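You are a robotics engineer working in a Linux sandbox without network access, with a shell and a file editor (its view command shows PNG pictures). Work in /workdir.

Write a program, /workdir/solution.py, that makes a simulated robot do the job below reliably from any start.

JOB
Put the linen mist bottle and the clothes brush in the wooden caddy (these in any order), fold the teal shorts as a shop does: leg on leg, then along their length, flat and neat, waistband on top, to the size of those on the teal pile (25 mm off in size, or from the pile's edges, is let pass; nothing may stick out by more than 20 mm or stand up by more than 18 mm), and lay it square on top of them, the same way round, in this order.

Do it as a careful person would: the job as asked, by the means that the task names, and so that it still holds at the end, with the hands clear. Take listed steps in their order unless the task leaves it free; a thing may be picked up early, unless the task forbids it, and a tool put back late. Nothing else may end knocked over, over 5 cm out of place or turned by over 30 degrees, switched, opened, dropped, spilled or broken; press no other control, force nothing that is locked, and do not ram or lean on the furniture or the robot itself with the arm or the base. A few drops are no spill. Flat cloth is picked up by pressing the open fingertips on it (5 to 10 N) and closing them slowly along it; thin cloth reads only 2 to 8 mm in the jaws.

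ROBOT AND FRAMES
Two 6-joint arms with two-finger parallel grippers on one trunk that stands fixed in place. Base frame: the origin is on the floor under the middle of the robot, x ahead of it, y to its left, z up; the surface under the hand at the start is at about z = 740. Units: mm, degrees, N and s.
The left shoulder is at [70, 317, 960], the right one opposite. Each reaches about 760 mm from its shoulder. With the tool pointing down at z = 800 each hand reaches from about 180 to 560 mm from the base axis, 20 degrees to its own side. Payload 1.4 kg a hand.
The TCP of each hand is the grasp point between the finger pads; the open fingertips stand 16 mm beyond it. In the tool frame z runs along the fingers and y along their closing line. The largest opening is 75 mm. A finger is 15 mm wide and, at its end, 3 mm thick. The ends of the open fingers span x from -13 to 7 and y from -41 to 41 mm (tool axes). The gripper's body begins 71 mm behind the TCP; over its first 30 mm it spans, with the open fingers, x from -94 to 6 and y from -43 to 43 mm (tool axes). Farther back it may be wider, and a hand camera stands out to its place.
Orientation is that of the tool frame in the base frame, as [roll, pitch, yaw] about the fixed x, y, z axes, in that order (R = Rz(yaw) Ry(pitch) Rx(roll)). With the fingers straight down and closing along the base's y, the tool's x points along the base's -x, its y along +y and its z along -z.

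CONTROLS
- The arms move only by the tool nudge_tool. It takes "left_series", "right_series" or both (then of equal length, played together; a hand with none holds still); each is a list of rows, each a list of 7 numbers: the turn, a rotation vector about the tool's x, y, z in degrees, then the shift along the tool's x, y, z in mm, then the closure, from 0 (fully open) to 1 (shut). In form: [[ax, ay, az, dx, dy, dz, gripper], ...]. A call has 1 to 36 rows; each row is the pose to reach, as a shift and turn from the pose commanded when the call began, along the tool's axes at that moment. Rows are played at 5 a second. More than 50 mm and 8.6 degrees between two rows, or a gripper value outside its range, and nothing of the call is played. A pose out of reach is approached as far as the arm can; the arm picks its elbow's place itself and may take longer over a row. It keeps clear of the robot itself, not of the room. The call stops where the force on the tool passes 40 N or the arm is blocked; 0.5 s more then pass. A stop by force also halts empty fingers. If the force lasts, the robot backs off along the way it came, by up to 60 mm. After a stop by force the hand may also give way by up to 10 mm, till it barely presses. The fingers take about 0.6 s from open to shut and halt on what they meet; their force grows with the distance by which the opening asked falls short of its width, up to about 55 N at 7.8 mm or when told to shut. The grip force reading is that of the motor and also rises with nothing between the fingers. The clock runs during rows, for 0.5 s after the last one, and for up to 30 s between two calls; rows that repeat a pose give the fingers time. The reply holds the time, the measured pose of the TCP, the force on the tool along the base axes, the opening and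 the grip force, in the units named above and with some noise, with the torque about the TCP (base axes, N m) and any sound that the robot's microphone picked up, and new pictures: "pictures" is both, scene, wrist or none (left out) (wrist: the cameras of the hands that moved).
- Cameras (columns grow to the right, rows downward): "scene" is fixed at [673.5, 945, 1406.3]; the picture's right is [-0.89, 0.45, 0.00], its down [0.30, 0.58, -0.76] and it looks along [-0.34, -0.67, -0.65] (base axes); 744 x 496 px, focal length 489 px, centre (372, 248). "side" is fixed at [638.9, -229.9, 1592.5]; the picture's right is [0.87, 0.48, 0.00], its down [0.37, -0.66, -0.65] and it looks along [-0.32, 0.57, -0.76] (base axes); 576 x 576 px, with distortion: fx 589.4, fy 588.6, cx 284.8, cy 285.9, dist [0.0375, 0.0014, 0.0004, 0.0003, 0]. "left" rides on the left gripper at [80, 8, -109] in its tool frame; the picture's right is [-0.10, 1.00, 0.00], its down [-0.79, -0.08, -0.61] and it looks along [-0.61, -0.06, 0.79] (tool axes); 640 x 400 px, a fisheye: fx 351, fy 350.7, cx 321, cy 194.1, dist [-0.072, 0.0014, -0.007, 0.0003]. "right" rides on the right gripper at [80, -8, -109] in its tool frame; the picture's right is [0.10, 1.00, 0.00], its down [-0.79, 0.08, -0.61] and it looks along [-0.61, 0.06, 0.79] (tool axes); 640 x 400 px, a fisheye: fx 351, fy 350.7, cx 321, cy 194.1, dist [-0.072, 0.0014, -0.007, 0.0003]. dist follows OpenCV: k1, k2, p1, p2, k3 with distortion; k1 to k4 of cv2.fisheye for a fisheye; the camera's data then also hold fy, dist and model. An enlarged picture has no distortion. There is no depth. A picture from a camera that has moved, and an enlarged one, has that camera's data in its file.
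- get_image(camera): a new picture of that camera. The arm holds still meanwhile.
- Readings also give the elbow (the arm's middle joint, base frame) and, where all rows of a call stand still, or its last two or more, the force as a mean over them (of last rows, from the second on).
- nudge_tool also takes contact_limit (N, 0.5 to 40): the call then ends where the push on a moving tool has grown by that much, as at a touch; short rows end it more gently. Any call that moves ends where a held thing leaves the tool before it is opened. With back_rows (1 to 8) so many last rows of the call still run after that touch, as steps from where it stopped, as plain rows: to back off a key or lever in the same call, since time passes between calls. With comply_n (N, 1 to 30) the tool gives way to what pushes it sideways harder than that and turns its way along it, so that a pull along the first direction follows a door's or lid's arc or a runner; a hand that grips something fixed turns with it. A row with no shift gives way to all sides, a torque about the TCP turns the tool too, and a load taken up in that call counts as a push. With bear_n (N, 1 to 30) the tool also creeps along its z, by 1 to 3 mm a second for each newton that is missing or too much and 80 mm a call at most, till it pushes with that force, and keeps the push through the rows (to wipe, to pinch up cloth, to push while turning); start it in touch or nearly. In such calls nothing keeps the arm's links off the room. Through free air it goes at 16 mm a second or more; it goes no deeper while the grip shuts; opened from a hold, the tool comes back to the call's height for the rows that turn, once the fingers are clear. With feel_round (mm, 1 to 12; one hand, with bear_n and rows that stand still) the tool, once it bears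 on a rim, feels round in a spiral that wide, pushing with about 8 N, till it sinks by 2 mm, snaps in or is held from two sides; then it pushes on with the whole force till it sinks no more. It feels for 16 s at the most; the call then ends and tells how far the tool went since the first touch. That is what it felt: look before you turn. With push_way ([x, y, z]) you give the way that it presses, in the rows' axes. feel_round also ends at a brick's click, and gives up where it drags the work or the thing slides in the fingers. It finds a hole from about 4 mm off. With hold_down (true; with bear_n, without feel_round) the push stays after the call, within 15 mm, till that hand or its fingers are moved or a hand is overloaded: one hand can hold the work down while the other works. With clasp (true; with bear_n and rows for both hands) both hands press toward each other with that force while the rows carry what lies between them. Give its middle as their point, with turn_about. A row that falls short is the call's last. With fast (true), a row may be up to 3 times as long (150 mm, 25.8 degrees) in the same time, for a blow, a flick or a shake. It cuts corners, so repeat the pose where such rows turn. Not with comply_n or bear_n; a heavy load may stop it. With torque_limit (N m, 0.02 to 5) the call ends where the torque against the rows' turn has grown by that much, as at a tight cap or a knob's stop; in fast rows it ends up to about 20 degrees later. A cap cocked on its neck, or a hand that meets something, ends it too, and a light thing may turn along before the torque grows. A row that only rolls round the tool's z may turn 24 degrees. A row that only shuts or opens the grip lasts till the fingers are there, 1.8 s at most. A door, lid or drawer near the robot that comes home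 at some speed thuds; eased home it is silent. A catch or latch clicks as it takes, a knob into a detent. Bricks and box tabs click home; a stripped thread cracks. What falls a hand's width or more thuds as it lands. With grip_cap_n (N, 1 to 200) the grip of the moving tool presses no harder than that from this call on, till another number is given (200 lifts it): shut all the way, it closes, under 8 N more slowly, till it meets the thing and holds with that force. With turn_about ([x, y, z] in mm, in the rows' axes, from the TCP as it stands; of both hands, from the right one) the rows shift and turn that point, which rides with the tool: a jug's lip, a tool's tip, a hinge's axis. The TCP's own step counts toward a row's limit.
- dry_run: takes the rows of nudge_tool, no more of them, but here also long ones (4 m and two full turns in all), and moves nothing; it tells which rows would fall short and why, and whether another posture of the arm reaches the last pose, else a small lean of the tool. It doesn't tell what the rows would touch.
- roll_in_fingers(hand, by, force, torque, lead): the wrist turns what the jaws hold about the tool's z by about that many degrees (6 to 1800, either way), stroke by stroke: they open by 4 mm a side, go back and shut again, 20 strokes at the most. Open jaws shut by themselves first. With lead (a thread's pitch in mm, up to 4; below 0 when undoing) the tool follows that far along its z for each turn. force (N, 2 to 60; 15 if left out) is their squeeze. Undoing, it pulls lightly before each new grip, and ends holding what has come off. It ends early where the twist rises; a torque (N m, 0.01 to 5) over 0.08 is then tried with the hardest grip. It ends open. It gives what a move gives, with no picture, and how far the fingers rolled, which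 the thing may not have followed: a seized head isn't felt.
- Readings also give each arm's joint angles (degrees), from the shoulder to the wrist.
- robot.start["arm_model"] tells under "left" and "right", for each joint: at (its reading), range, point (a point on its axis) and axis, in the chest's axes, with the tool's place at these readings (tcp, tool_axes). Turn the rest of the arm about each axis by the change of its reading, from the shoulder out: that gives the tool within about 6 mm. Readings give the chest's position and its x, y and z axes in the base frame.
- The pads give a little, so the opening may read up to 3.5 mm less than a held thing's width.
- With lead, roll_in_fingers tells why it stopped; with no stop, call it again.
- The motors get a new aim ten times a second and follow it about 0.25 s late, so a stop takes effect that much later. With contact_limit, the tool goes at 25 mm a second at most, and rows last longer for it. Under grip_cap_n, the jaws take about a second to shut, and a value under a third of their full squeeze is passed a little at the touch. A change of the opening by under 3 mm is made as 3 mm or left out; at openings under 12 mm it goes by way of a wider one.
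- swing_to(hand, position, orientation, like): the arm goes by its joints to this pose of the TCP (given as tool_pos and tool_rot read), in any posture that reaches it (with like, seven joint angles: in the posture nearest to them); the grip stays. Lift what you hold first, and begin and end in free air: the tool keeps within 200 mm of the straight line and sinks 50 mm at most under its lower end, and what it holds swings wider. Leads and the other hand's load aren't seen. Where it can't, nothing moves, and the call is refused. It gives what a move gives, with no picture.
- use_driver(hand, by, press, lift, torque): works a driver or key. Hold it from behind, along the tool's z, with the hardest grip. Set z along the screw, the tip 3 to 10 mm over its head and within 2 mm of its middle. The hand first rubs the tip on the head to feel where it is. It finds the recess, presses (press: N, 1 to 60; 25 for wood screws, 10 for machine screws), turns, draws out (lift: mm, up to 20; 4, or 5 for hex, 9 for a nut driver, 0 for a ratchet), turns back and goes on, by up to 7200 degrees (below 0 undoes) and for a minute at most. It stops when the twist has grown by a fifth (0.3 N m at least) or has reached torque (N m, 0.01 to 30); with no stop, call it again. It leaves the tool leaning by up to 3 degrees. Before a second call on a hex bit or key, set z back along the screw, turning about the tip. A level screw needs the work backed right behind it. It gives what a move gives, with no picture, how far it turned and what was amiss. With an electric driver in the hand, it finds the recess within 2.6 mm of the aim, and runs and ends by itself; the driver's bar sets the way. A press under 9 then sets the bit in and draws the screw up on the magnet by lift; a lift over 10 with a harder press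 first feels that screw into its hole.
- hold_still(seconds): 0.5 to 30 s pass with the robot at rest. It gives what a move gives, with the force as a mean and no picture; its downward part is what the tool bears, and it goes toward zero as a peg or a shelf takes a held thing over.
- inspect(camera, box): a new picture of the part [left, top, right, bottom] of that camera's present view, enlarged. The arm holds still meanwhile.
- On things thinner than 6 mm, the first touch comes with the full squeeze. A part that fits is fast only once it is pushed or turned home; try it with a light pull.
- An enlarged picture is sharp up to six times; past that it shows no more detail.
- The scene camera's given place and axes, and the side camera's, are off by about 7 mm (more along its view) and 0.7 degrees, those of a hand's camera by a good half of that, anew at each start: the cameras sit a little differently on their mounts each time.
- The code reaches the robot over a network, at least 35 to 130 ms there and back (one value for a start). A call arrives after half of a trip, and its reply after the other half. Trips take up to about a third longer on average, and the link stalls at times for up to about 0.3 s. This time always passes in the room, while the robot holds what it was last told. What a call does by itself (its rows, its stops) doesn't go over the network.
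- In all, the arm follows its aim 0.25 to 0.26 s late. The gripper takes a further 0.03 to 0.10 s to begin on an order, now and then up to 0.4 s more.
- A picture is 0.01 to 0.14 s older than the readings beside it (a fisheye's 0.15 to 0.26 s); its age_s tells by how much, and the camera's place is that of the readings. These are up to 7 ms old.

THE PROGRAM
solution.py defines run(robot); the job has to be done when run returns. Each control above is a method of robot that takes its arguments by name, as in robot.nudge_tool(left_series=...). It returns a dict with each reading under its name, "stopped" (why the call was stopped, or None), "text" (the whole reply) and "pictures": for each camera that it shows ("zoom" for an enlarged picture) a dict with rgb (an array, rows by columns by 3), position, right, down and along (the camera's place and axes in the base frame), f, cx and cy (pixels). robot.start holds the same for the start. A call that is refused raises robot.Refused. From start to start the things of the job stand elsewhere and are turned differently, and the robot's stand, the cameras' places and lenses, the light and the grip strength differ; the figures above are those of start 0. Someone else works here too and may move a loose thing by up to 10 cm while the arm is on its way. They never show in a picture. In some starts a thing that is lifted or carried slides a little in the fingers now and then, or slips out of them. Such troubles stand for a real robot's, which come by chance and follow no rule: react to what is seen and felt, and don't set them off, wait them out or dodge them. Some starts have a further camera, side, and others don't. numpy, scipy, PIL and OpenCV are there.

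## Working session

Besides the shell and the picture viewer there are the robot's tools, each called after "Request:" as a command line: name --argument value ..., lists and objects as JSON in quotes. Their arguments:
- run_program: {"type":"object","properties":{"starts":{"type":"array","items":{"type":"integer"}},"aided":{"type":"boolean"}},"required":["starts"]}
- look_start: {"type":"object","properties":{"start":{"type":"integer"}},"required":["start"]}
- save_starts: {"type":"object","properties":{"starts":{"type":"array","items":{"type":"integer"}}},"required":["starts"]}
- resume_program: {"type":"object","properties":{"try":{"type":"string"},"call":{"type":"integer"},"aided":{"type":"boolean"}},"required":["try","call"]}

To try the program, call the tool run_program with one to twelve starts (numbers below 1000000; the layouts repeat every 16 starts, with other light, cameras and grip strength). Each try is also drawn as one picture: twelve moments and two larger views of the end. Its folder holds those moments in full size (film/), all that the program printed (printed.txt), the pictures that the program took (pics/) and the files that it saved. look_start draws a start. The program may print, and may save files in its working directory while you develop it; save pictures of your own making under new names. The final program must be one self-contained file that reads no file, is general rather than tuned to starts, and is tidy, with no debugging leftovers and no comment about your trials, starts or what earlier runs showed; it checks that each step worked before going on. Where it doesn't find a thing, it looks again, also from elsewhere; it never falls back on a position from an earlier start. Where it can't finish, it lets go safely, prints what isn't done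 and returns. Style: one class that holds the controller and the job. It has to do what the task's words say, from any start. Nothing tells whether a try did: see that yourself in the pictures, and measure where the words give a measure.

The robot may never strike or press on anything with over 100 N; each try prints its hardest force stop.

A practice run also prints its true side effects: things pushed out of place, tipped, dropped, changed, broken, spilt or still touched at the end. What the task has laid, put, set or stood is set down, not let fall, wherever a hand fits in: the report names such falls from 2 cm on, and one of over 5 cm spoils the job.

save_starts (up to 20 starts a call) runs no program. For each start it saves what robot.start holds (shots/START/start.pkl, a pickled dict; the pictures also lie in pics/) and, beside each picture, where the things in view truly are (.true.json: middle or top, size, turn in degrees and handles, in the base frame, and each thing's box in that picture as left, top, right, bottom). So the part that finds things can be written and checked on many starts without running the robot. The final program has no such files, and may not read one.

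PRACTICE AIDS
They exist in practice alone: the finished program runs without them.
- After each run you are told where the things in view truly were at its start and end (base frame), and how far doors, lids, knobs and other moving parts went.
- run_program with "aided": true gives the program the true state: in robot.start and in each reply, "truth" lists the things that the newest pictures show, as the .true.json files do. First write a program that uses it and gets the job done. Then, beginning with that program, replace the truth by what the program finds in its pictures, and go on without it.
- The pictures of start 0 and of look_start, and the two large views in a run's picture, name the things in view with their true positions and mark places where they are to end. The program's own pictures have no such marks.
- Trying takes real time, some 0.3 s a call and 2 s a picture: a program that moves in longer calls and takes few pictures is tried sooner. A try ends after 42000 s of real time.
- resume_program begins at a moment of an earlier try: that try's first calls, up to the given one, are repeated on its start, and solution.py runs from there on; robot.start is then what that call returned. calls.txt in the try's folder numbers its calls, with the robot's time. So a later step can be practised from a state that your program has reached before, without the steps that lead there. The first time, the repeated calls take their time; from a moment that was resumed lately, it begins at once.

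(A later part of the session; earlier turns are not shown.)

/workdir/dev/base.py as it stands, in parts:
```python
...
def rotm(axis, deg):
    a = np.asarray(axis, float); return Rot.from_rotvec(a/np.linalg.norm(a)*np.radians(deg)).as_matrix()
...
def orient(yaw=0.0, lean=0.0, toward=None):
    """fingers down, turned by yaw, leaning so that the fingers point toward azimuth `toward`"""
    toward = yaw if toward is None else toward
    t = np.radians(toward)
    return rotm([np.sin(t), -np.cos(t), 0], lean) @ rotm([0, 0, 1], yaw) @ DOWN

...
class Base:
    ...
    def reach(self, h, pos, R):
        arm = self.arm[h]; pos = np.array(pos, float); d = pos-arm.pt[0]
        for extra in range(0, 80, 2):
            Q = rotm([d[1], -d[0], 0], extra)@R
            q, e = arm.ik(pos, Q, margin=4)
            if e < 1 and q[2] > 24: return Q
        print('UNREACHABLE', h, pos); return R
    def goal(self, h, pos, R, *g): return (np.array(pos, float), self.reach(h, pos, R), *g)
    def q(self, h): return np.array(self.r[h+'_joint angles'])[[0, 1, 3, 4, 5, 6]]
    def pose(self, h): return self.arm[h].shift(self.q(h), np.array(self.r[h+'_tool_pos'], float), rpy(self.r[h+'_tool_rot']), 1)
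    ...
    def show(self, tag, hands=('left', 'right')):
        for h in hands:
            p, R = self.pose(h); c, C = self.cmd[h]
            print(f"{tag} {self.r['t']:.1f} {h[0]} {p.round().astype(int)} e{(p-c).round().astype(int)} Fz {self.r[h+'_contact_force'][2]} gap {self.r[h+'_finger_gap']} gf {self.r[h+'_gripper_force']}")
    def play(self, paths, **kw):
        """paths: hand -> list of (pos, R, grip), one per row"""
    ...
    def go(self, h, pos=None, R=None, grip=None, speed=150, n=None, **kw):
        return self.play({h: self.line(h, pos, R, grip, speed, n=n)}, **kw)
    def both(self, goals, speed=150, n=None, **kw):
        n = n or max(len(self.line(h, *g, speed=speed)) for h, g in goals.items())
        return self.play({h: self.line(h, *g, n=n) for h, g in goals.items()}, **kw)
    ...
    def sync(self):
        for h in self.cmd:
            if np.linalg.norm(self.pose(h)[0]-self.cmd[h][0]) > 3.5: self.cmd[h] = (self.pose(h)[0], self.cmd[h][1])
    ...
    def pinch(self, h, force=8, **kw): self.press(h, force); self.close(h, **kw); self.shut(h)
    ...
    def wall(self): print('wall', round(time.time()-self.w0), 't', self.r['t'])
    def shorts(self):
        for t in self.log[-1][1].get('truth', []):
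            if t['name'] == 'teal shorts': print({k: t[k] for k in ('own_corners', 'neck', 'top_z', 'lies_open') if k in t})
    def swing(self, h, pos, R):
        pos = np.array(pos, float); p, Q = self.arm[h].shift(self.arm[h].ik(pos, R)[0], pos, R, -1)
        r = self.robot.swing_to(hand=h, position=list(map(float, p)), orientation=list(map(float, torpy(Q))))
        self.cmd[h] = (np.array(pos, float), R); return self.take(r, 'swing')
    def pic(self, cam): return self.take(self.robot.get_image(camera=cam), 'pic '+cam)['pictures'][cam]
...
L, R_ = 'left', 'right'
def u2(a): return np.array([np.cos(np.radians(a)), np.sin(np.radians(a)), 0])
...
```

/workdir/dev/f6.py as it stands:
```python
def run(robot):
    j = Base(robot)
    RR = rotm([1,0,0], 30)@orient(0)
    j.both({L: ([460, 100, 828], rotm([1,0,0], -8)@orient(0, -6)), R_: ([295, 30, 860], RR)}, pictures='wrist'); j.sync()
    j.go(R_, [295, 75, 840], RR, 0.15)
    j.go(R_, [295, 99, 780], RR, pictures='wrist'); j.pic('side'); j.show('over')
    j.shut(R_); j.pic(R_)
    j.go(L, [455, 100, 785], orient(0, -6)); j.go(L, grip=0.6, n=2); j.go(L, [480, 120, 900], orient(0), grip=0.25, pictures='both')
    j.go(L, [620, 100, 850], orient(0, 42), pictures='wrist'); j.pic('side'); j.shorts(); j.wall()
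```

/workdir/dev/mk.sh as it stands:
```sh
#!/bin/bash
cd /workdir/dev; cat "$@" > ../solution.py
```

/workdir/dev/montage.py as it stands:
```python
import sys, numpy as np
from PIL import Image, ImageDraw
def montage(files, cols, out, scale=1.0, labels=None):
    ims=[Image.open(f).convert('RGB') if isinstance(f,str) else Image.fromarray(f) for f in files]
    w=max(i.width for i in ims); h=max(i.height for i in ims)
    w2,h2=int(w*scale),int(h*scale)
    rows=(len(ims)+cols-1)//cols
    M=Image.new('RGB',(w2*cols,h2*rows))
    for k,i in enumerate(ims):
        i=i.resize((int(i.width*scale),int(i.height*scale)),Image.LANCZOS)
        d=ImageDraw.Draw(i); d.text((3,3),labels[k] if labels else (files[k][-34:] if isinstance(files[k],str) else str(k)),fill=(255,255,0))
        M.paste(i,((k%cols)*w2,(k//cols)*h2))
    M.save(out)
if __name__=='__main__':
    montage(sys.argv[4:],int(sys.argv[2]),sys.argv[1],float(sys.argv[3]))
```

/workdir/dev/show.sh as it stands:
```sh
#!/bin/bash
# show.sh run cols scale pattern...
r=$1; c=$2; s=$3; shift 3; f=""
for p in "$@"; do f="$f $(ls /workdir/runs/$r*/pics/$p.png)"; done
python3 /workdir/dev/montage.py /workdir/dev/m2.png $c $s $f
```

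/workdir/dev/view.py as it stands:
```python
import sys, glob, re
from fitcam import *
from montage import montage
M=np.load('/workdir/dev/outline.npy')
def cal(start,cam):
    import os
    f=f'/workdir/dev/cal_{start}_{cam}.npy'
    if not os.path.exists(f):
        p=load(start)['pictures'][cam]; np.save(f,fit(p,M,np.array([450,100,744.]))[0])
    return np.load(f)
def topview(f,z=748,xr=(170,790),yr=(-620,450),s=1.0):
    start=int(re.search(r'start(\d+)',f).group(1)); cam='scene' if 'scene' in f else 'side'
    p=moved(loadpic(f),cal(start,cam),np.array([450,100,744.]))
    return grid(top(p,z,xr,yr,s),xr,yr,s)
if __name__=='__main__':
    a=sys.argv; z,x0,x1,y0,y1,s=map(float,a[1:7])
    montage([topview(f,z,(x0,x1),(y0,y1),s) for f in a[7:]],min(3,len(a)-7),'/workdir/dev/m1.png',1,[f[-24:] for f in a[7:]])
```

View /workdir/dev/m2.png

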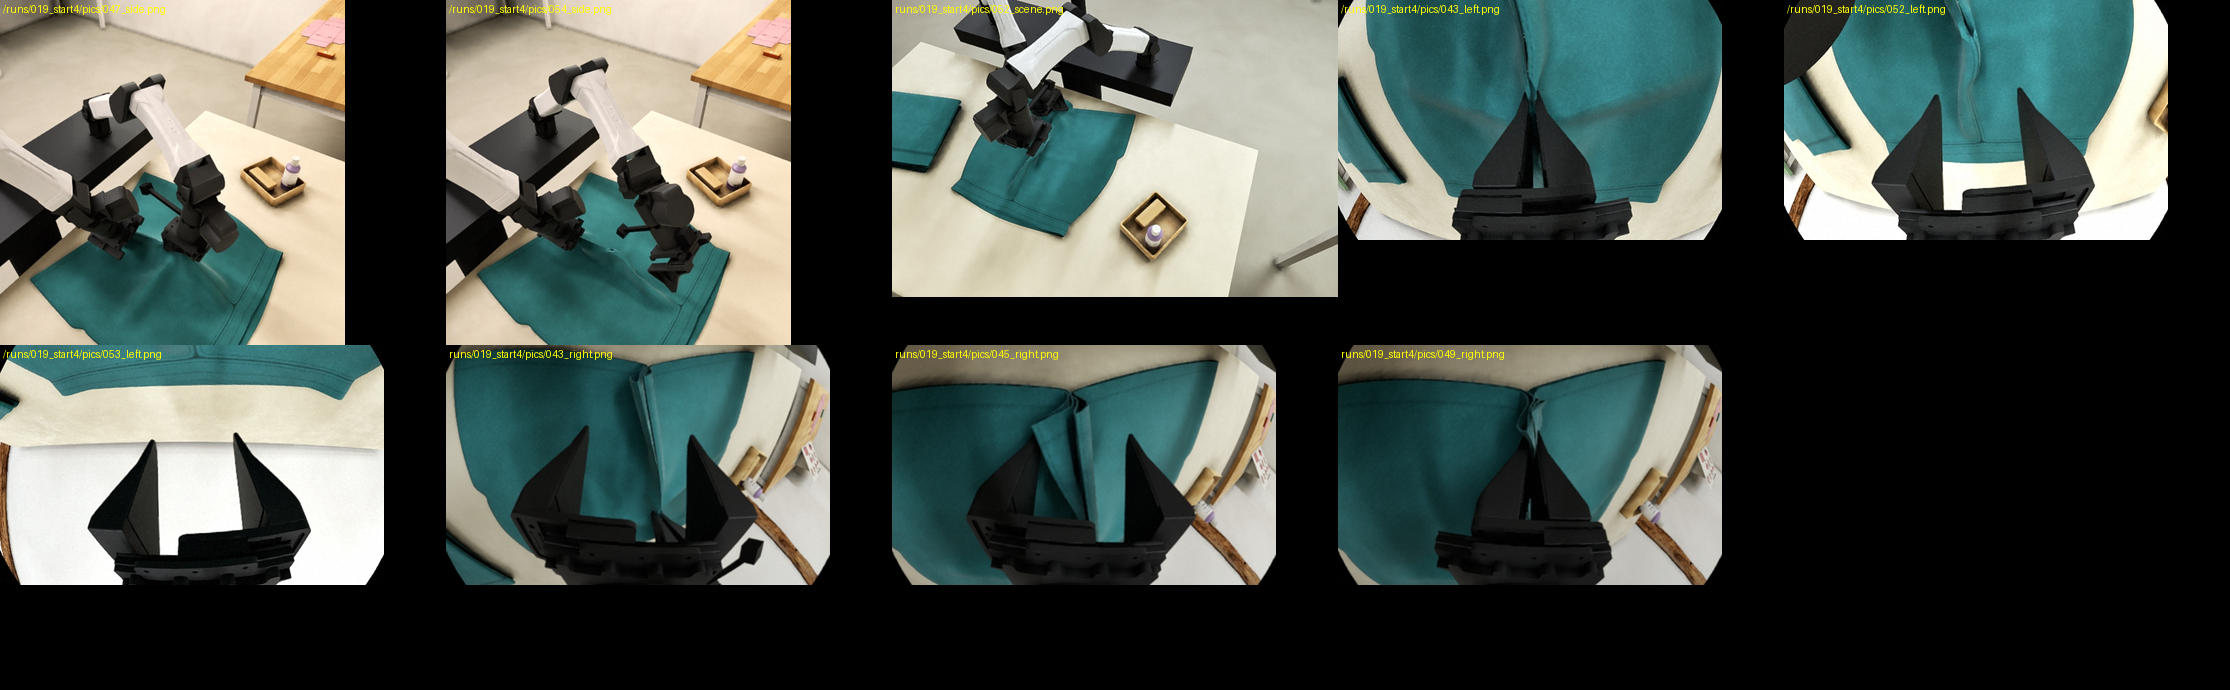

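```bash
cd /workdir/dev
cat > f7.py <<'E'
def run(robot):
    j = Base(robot)
    j.go(L, [660, 100, 775], orient(0, 42), 0.25); j.pinch(L); j.wall()
    def at(P, th, z, sep=405, roll=-30, rr=0):
        P = np.r_[P, z]
        return {L: j.goal(L, P+sep*u2(th), rotm(u2(th), roll)@orient(th, 42)), R_: j.goal(R_, P, rotm(u2(th), rr)@orient(th, 0))}
    j.both(at([280, 100], 0, 815, 398, -10, 10), pictures='both'); j.show('lift'); j.sync()
    j.both(at([262, 20], 12, 930), speed=200); j.show('lift'); j.sync()
    j.both(at([250, -130], 25, 1035), speed=200, pictures='both'); j.show('lift'); j.sync(); j.pic('side'); j.wall()
    G = [at(np.array([250, -130])+s*np.array([35, 335]), 25-17*s, 772+263*(1-s)**1.5) for s in np.linspace(0, 1, 15)[1:]]
    j.play({h: [(*g[h], 1) for g in G[:7]] for h in (L, R_)}, pictures='scene'); j.pic('side')
    j.play({h: [(*g[h], 1) for g in G[7:]] for h in (L, R_)}, pictures='scene'); j.show('lay')
    j.both({h: (*j.cmd[h], 0.55) for h in (L, R_)}, n=2)
    j.both({h: (j.cmd[h][0]+[0, 25, 70],) for h in (L, R_)})
    j.swing(R_, [300, -300, 950], orient(0)); j.swing(L, [250, 450, 950], orient(0))
    j.pic('scene'); j.shorts(); j.pic('side')
    j.wall()
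E
./mk.sh base.py f7.py
```

```text
(no output)
```

Request:
resume_program --try "019_start4" --call 41 --aided true

```text
start 4: the program ran to its end; ended at 81 s after 17 calls; force stops 0; side effects: none; picture: runs/020_start4/film.png
truly, at the start (base frame, mm): linen mist bottle middle [400.0, 465.0, 799.0], turned -82.0 degrees; wooden caddy top [556.0, 512.0, 746.0], turned -114.0 degrees; clothes brush middle [377.0, 578.0, 754.0], turned 20.0 degrees; teal shorts middle [458.0, 100.0, 743.0], its own corners (two of the hem, then the upper outer ends) [[220.0, 417.0, 746.0], [220.0, -217.0, 746.0], [700.0, -98.0, 747.0], [699.0, 295.0, 751.0]], the middle of its top edge [700.0, 100.0, 742.0], 100% lying open; wooden caddy middle [556.0, 512.0, 757.0], turned -114.0 degrees
truly, at the end (base frame, mm): linen mist bottle middle [602.0, 523.0, 805.0], turned -84.0 degrees; wooden caddy top [556.0, 512.0, 746.0], turned -114.0 degrees; clothes brush middle [533.0, 494.0, 760.0], turned -25.0 degrees; teal shorts middle [488.0, 132.0, 746.0], its own corners (two of the hem, then the upper outer ends) [[244.0, -28.0, 741.0], [251.0, -37.0, 763.0], [732.0, 74.0, 757.0], [718.0, 73.0, 743.0]], the middle of its top edge [729.0, 255.0, 742.0], 50% lying open; folded teal shorts middle [560.0, -382.0, 764.0], turned -76.0 degrees; folded teal shorts middle [556.0, -387.0, 748.0], turned -78.0 degrees; wooden caddy middle [556.0, 512.0, 757.0], turned -114.0 degrees
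bear 60.9 l [672  98 758] e[12 -2  3] Fz 5.5 gap 55.9 gf 0.1
close 65.0 l [676  98 759] e[15 -2  3] Fz 4.5 gap 12.2 gf 0.0
shut 66.0 l [676  98 758] e[15 -2  3] Fz 6.0 gap 8.4 gf 32.1
wall 97 t 66.0
lift 67.2 l [679 100 802] e[  1   0 -13] Fz -0.5 gap 8.0 gf 31.5
lift 67.2 r [282 101 815] e[2 1 0] Fz 0.4 gap 3.4 gf 58.1
lift 68.7 l [657 102 925] e[-1 -2 -5] Fz 0.3 gap 8.0 gf 30.4
lift 68.7 r [265  22 926] e[ 3  2 -4] Fz -2.6 gap 3.4 gf 57.9
lift 70.3 l [ 616   40 1039] e[-1 -1  4] Fz -5.2 gap 8.0 gf 30.1
lift 70.3 r [ 250 -131 1036] e[ 0 -1  1] Fz -4.0 gap 3.4 gf 58.0
wall 145 t 70.3
lay 74.8 l [686 260 775] e[ 0 -1  3] Fz 1.5 gap 8.0 gf 29.6
lay 74.8 r [287 200 775] e[ 2 -5  3] Fz 1.1 gap 3.4 gf 57.8
SHORT right row 2 (row 2: the arm can't take that pose from this posture; short by 18.0 mm and 0.0 degrees)
{'own_corners': [[244.0, -28.0, 741.0], [251.0, -37.0, 763.0], [732.0, 74.0, 757.0], [718.0, 73.0, 743.0]], 'neck': [729.0, 255.0, 742.0], 'top_z': 768.0, 'lies_open': 0.5}
wall 212 t 80.5
```

```bash
cd /workdir/dev; ./show.sh 020 4 0.65 '*_side' '*_scene' '*_right'; tail -n +41 ../runs/020*/calls.txt | cut -d' ' -f1,4 | tr '\n' ';'
```

```text
41 nudge_tool;42 nudge_tool;43 nudge_tool;44 nudge_tool;45 nudge_tool;46 nudge_tool;47 nudge_tool;48 nudge_tool;49 get_image;50 nudge_tool;51 get_image;52 nudge_tool;53 nudge_tool;54 nudge_tool;55 swing_to;56 swing_to;57 get_image;58 get_image;
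```

View /workdir/dev/m2.png

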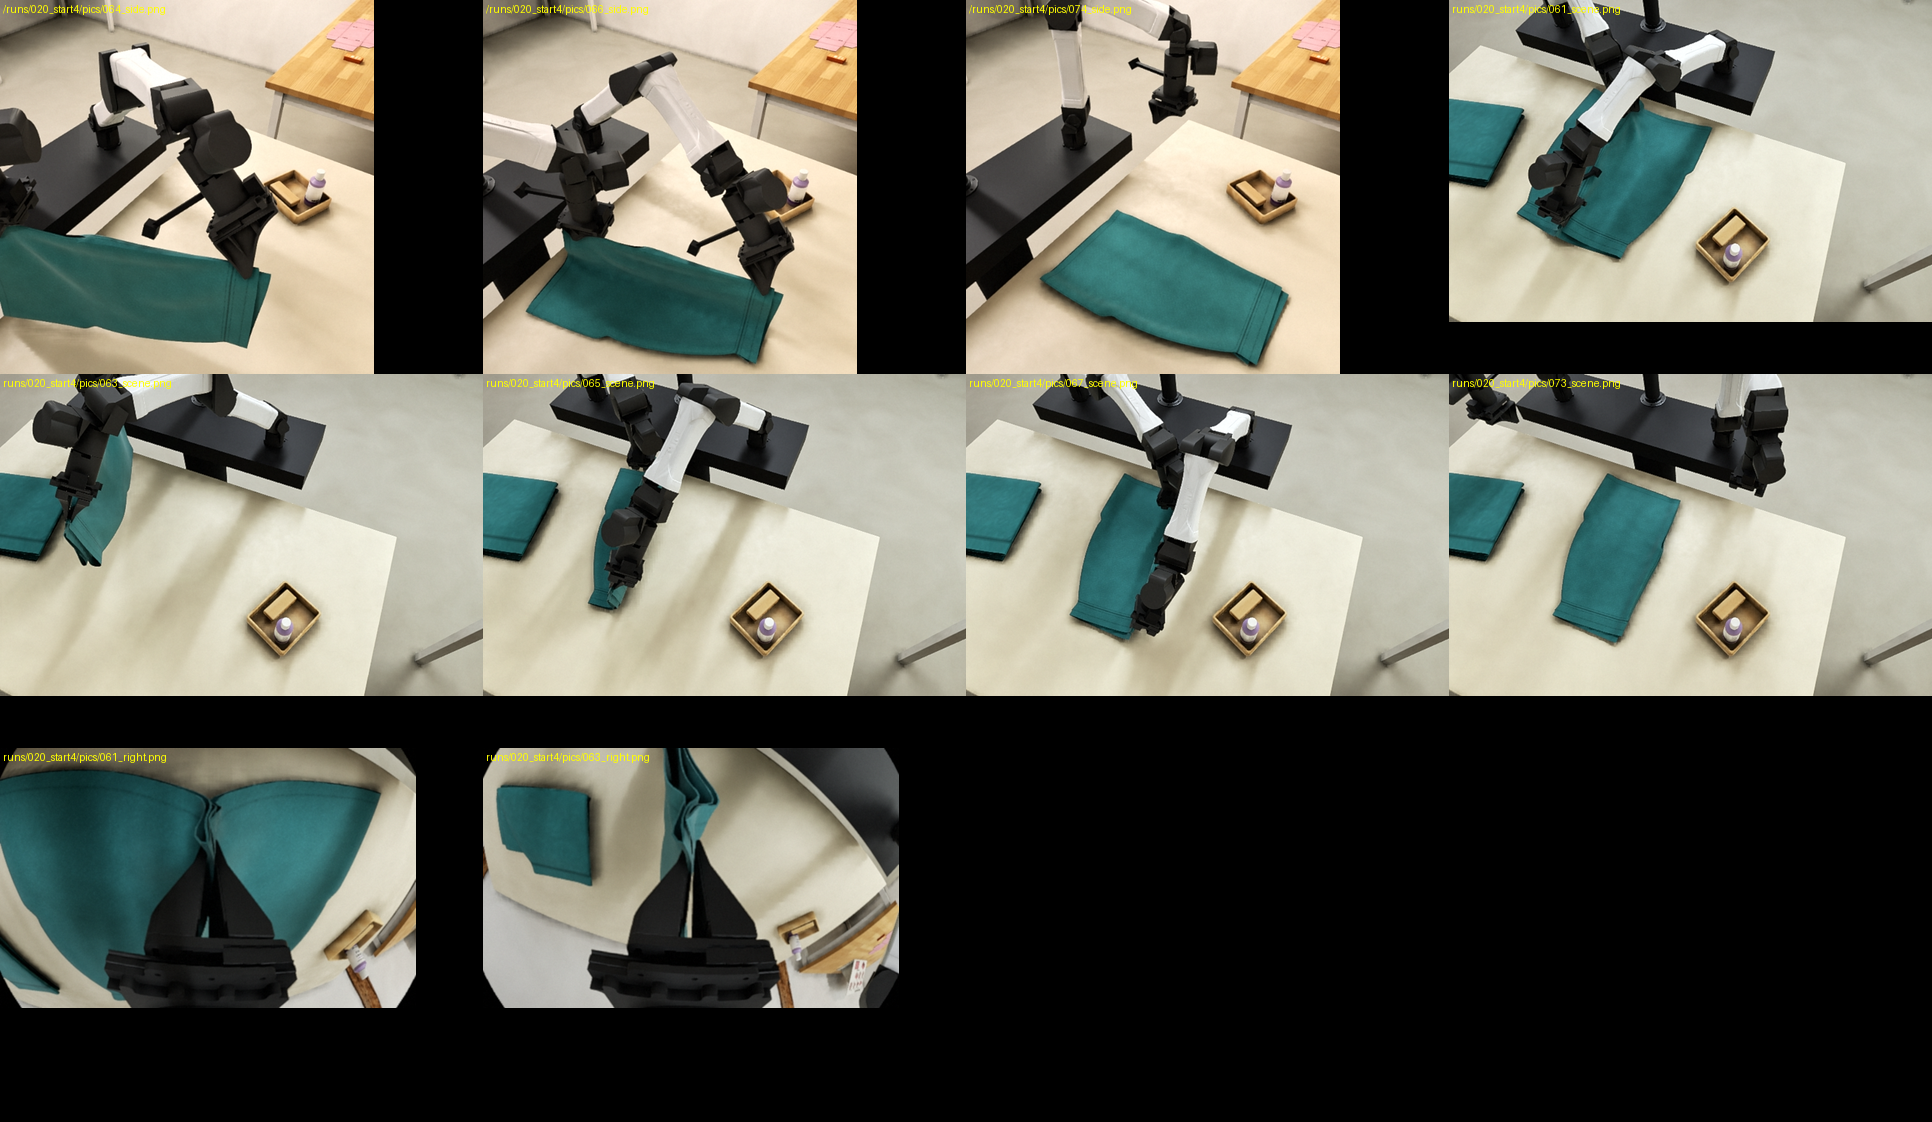

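```bash
cd /workdir/dev
python3 view.py 750 170 790 -620 350 1.0 ../runs/020_start4/pics/073_scene.png ../runs/020_start4/pics/074_side.png
```

```text
(no output)
```

View /workdir/dev/m1.png

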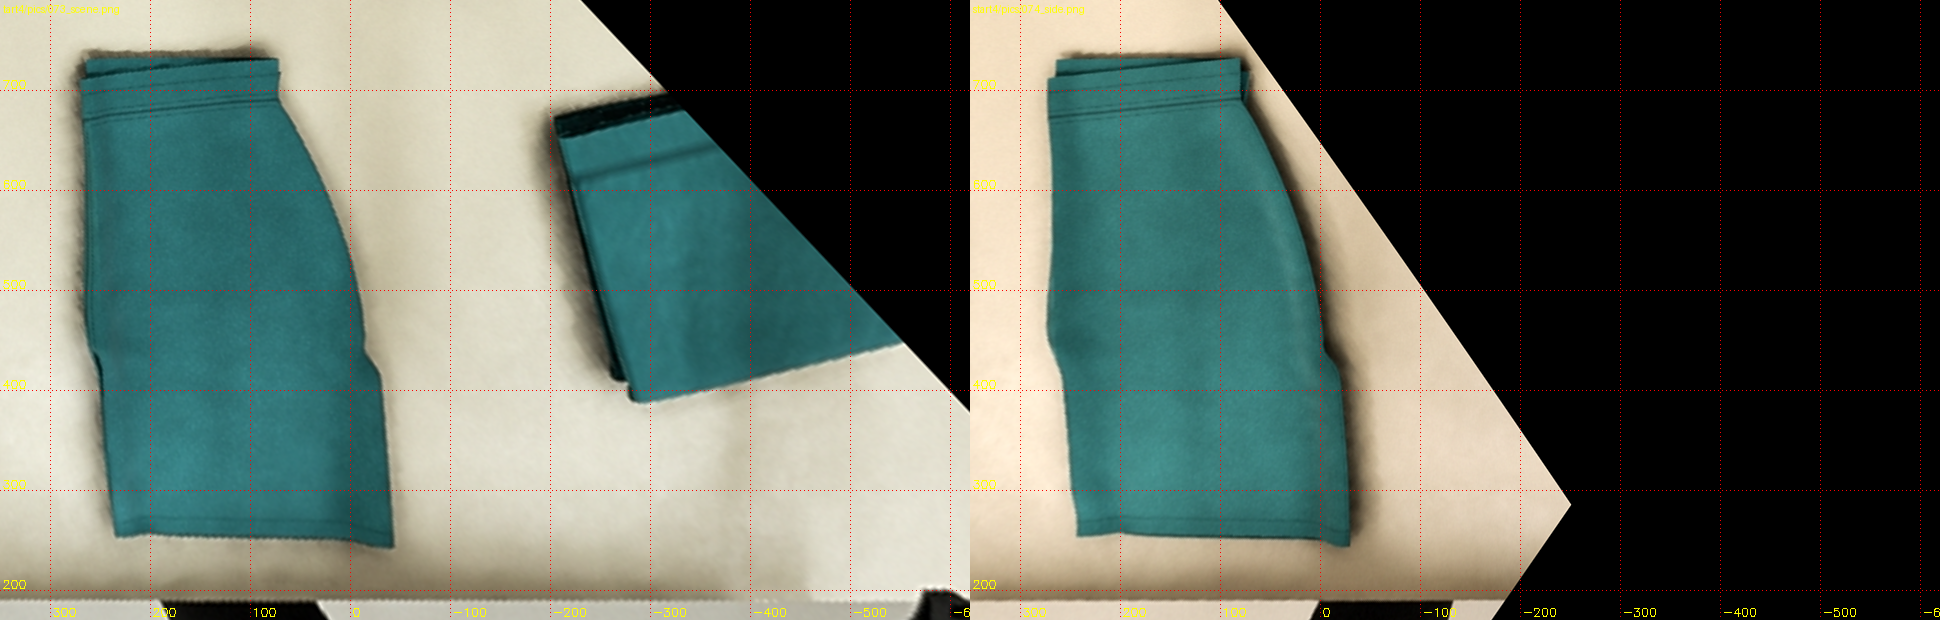

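```bash
cd /workdir/dev; python3 - <<'E'
s=open('base.py').read()
s=s.replace('''    def q(self, h)''','''    def tip(self, h, P, R, *g):
        P = np.array(P, float); Q = self.reach(h, P-16*R[:, 2], R); Q = self.reach(h, P-16*Q[:, 2], Q)
        return (P-16*Q[:, 2], Q, *g)
    def q(self, h)''')
open('base.py','w').write(s)
E
cat > g1.py <<'E'
def run(robot):
    j = Base(robot)
    a = np.array([462, 266, 0.]); b = np.array([462, -7, 0.]); n = u2(90); Z = np.array([0, 0, 1.])
    RL = orient(0, 10, -90); RR = orient(0, 10, 90)
    j.swing(L, a+830*Z, RL); j.swing(R_, *j.goal(R_, b+830*Z, RR))
    j.both({L: j.tip(L, a-7*n+765*Z, RL, 0.33), R_: j.tip(R_, b+7*n+768*Z, RR, 0.33)}, pictures='wrist')
    j.pinch(L, sweep=-1); j.pinch(R_, sweep=1)
    j.pic(L); j.pic(R_); j.wall()
    tl, tr = [j.pose(h)[0]+16*j.pose(h)[1][:, 2] for h in (L, R_)]; print(tl, tr)
    sep = tl[1]-tr[1]; inset = 266-tl[1]
    def at(P, th, z, lean=60, roll=0):
        P = np.r_[P[:2], z]; v = u2(th+90); Q = rotm(v, -roll)
        return {L: j.tip(L, P, Q@orient(th, lean, th-90)), R_: j.tip(R_, P-sep*v, Q@orient(th, 10, th+90))}
    j.both(at(tl, 0, 820, 35), pictures='both'); j.show('lift'); j.sync()
    C = np.array([387, -262, 0.]); u = u2(14); v = u2(104)
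    j.both(at([540, 100], 5, 980), speed=200)
    j.both(at(C+245*u+(110-inset)*v, 14, 1060), speed=200, pictures='both'); j.show('lift'); j.sync(); j.pic('side'); j.wall()
    G = [at(C+(245-233*s)*u+(110*(1-s)**1.5-inset)*v, 14, 790+270*(1-s)**1.2, 60, 20*s) for s in np.linspace(0, 1, 15)[1:]]
    j.play({h: [(*g[h], 1) for g in G[:7]] for h in (L, R_)}, pictures='both')
    j.play({h: [(*g[h], 1) for g in G[7:]] for h in (L, R_)}, pictures='both'); j.show('lay')
    j.both({h: (*j.cmd[h], 0.75) for h in (L, R_)}, n=2)
    j.both({L: (j.cmd[L][0]+55*v+15*Z,), R_: (j.cmd[R_][0]-20*v+40*Z,)}, speed=100)
    j.go(L, j.cmd[L][0]+60*v+80*Z)
    j.swing(L, [250, 400, 950], orient(0)); j.go(R_, j.cmd[R_][0]+60*Z-40*u)
    j.swing(R_, *j.goal(R_, [500, -400, 1020], orient(14, 0))); j.pic(R_)
    j.swing(R_, *j.goal(R_, [330, -400, 950], orient(14, 10))); j.pic(R_)
    j.pic('scene'); j.shorts(); j.wall()
E
./mk.sh base.py g1.py
```

```text
(no output)
```

Request:
resume_program --try "020_start4" --call 56 --aided true

```text
start 4: the program ran to its end; ended at 137 s after 27 calls; force stops 0; side effects: none; picture: runs/021_start4/film.png
truly, at the start (base frame, mm): linen mist bottle middle [400.0, 465.0, 799.0], turned -82.0 degrees; wooden caddy top [556.0, 512.0, 746.0], turned -114.0 degrees; clothes brush middle [377.0, 578.0, 754.0], turned 20.0 degrees; teal shorts middle [458.0, 100.0, 743.0], its own corners (two of the hem, then the upper outer ends) [[220.0, 417.0, 746.0], [220.0, -217.0, 746.0], [700.0, -98.0, 747.0], [699.0, 295.0, 751.0]], the middle of its top edge [700.0, 100.0, 742.0], 100% lying open; wooden caddy middle [556.0, 512.0, 757.0], turned -114.0 degrees
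truly, at the end (base frame, mm): linen mist bottle middle [602.0, 523.0, 805.0], turned -84.0 degrees; wooden caddy top [556.0, 512.0, 746.0], turned -114.0 degrees; clothes brush middle [533.0, 494.0, 760.0], turned -25.0 degrees; teal shorts middle [504.0, -336.0, 785.0], its own corners (two of the hem, then the upper outer ends) [[623.0, -449.0, 786.0], [586.0, -472.0, 773.0], [682.0, -316.0, 788.0], [662.0, -313.0, 774.0]], the middle of its top edge [590.0, -167.0, 742.0], 29% lying open; folded teal shorts middle [560.0, -382.0, 764.0], turned -76.0 degrees; folded teal shorts middle [556.0, -387.0, 748.0], turned -78.0 degrees; wooden caddy middle [556.0, 512.0, 757.0], turned -114.0 degrees
bear 87.6 l [462 261 760] e[ 0 -1  3] Fz 11.5 gap 49.8 gf 0.1
STOP stopped in row 7 (left hand): the held thing left the tool; the comman
close 90.0 l [461 245 760] e[0 0 0] Fz 3.2 gap 10.3 gf 23.7
shut 95.6 l [461 244 760] e[1 0 0] Fz 3.8 gap 4.2 gf 19.2
bear 98.1 r [462  -3 764] e[ 0 -1  3] Fz 8.4 gap 50.2 gf 0.0
close 100.6 r [461  15 762] e[-1 -1  2] Fz 6.8 gap 12.2 gf 0.1
shut 106.2 r [460  15 762] e[-2 -1  2] Fz 7.0 gap 4.6 gf 14.4
wall 264 t 106.2
[461.28725557 241.09896895 744.42138058] [460.19280628  18.11564477 746.68026063]
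lift 107.8 l [462 250 832] e[ 1  0 -1] Fz -1.1 gap 4.2 gf 18.7
lift 107.8 r [460  16 831] e[-1  1 -5] Fz -0.7 gap 3.8 gf 11.3
lift 112.1 l [ 596 -105 1056] e[-3  1 -6] Fz -2.4 gap 4.2 gf 18.5
lift 112.1 r [ 640 -336 1064] e[-5  2 -5] Fz -3.7 gap 3.8 gf 11.5
wall 319 t 112.1
lay 117.9 l [ 402 -273  807] e[ 3 -3  9] Fz 1.9 gap 4.2 gf 19.0
lay 117.9 r [ 459 -501  811] e[5 3 6] Fz -1.9 gap 3.8 gf 11.6
{'own_corners': [[623.0, -449.0, 786.0], [586.0, -472.0, 773.0], [682.0, -316.0, 788.0], [662.0, -313.0, 774.0]], 'neck': [590.0, -167.0, 742.0], 'top_z': 833.0, 'lies_open': 0.29}
wall 504 t 136.9
```

```bash
cd /workdir/dev; ./show.sh 021 5 0.6 '*_scene' '*_right' '*_left'; tail -n +56 ../runs/021*/calls.txt | cut -d' ' -f1,4 | tr '\n' ';'
```

```text
56 swing_to;57 swing_to;58 swing_to;59 nudge_tool;60 nudge_tool;61 nudge_tool;62 nudge_tool;63 nudge_tool;64 nudge_tool;65 nudge_tool;66 get_image;67 get_image;68 nudge_tool;69 nudge_tool;70 nudge_tool;71 get_image;72 nudge_tool;73 nudge_tool;74 nudge_tool;75 nudge_tool;76 nudge_tool;77 swing_to;78 nudge_tool;79 swing_to;80 get_image;81 swing_to;82 get_image;83 get_image;
```

View /workdir/dev/m2.png

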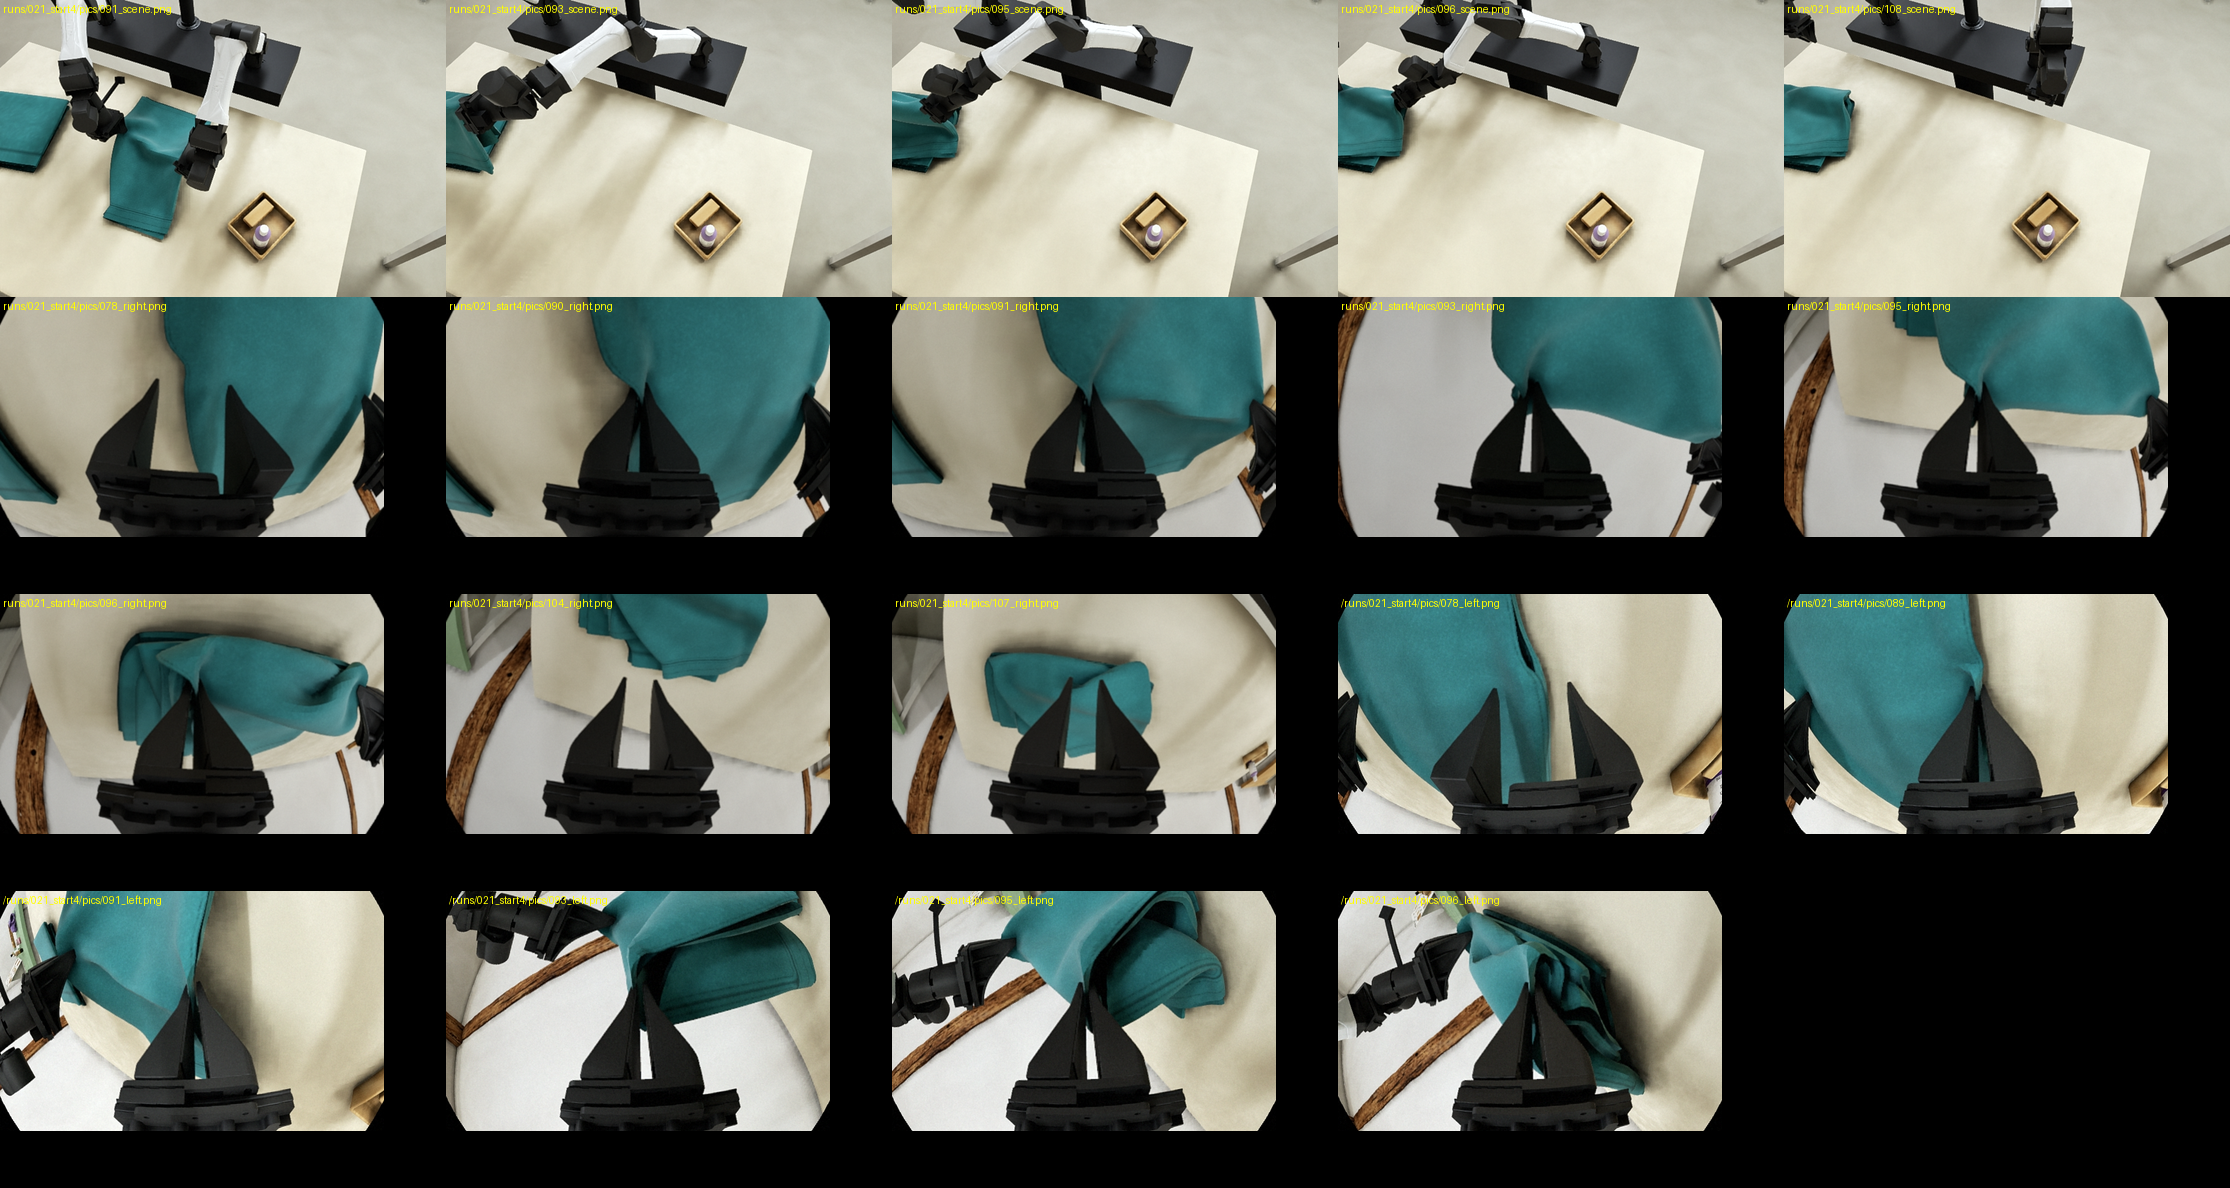

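```bash
cd /workdir/dev
cat > g2.py <<'E'
def run(robot):
    j = Base(robot); Z = np.array([0, 0, 1.]); sep = 223; j.fixed = {'scene': j.pic('scene'), 'side': j.pic('side')}
    def at(M, th, z, lean=50, roll=0):
        M = np.r_[M[:2], z]; v = u2(th+90); Q = rotm(v, -roll)
        return {L: j.tip(L, M+sep/2*v, Q@orient(th, lean, th-90)), R_: j.tip(R_, M-sep/2*v, Q@orient(th, 25, th+90))}
    def path(G, **kw): j.play({h: [(*g[h], 1) for g in G] for h in (L, R_)}, **kw)
    j.both(at([540, 100], 0, 950), speed=200)
    j.both(at([630, 50], 0, 1030), speed=200, pictures='both'); j.show('lift'); j.sync(); j.pic('side')
    G = [at([630-330*s, 50], 0, 757+273*(1-s), 50, 0) for s in np.linspace(0, 1, 15)[1:]]
    path(G[:6], pictures='scene'); path(G[6:], pictures='both'); j.show('lay'); j.pic('side'); j.shorts()
    j.both(at([380, 50], 0, 755), speed=80, pictures='scene'); j.shorts()
    j.both(at([340, 50], 0, 755), speed=80)
    path([at([340, 50], -a, 755) for a in np.linspace(0, 30, 9)[1:]], pictures='scene'); j.shorts()
    v = u2(60)
    j.both({h: (*j.cmd[h], 0.75) for h in (L, R_)}, n=2)
    j.both({L: (j.cmd[L][0]+55*v+15*Z,), R_: (j.cmd[R_][0]-40*v+30*Z,)}, speed=100)
    j.both({L: (j.cmd[L][0]+40*v+80*Z,), R_: (j.cmd[R_][0]-40*v+80*Z,)})
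    j.swing(L, [250, 400, 950], orient(0)); j.swing(R_, [300, -300, 950], orient(0))
    j.pic('scene'); j.pic('side'); j.shorts(); j.wall()
E
./mk.sh base.py g2.py
```

```text
(no output)
```

Request:
resume_program --try "021_start4" --call 68 --aided true

```text
start 4: the program crashed; ended at 113 s after 6 calls; force stops 0; side effects: shorts teal is still touched; picture: runs/022_start4/film.png
truly, at the start (base frame, mm): linen mist bottle middle [400.0, 465.0, 799.0], turned -82.0 degrees; wooden caddy top [556.0, 512.0, 746.0], turned -114.0 degrees; clothes brush middle [377.0, 578.0, 754.0], turned 20.0 degrees; teal shorts middle [458.0, 100.0, 743.0], its own corners (two of the hem, then the upper outer ends) [[220.0, 417.0, 746.0], [220.0, -217.0, 746.0], [700.0, -98.0, 747.0], [699.0, 295.0, 751.0]], the middle of its top edge [700.0, 100.0, 742.0], 100% lying open; wooden caddy middle [556.0, 512.0, 757.0], turned -114.0 degrees
truly, at the end (base frame, mm): linen mist bottle middle [602.0, 523.0, 805.0], turned -84.0 degrees; wooden caddy top [556.0, 512.0, 746.0], turned -114.0 degrees; clothes brush middle [533.0, 494.0, 760.0], turned -25.0 degrees; teal shorts middle [634.0, 51.0, 921.0], its own corners (two of the hem, then the upper outer ends) [[614.0, -113.0, 818.0], [591.0, -126.0, 837.0], [668.0, 2.0, 802.0], [650.0, 2.0, 795.0]], the middle of its top edge [674.0, 182.0, 811.0], 11% lying open; folded teal shorts middle [560.0, -382.0, 764.0], turned -76.0 degrees; folded teal shorts middle [556.0, -387.0, 748.0], turned -78.0 degrees; wooden caddy middle [556.0, 512.0, 757.0], turned -114.0 degrees
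lift 111.7 l [ 620  176 1027] e[-4  1 -9] Fz -3.0 gap 4.2 gf 19.0
lift 111.7 r [ 619  -74 1035] e[-2 -2 -3] Fz 2.7 gap 3.8 gf 11.0
Traceback (most recent call last):
  File "solution.py", line 183, in run
    path(G[:6], pictures='scene'); path(G[6:], pictures='both'); j.show('lay'); j.pic('side'); j.shorts()
    ~~~~^^^^^^^^^^^^^^^^^^^^^^^^^
  File "solution.py", line 179, in path
    def path(G, **kw): j.play({h: [(*g[h], 1) for g in G] for h in (L, R_)}, **kw)
                       ~~~~~~^^^^^^^^^^^^^^^^^^^^^^^^^^^^^^^^^^^^^^^^^^^^^^^^^^^^^
  File "solution.py", line 105, in play
    r = self.robot.nudge_tool(**args)
Refused: row 2 steps farther than a row can; nothing moved
```

```bash
cd /workdir/dev; ./show.sh 022 4 0.65 '*_scene' '*_side' '*_left'; tail -n +68 ../runs/022*/calls.txt | cut -d' ' -f1,4 | tr '\n' ';'
```

```text
68 nudge_tool;69 get_image;70 get_image;71 nudge_tool;72 nudge_tool;73 get_image;
```

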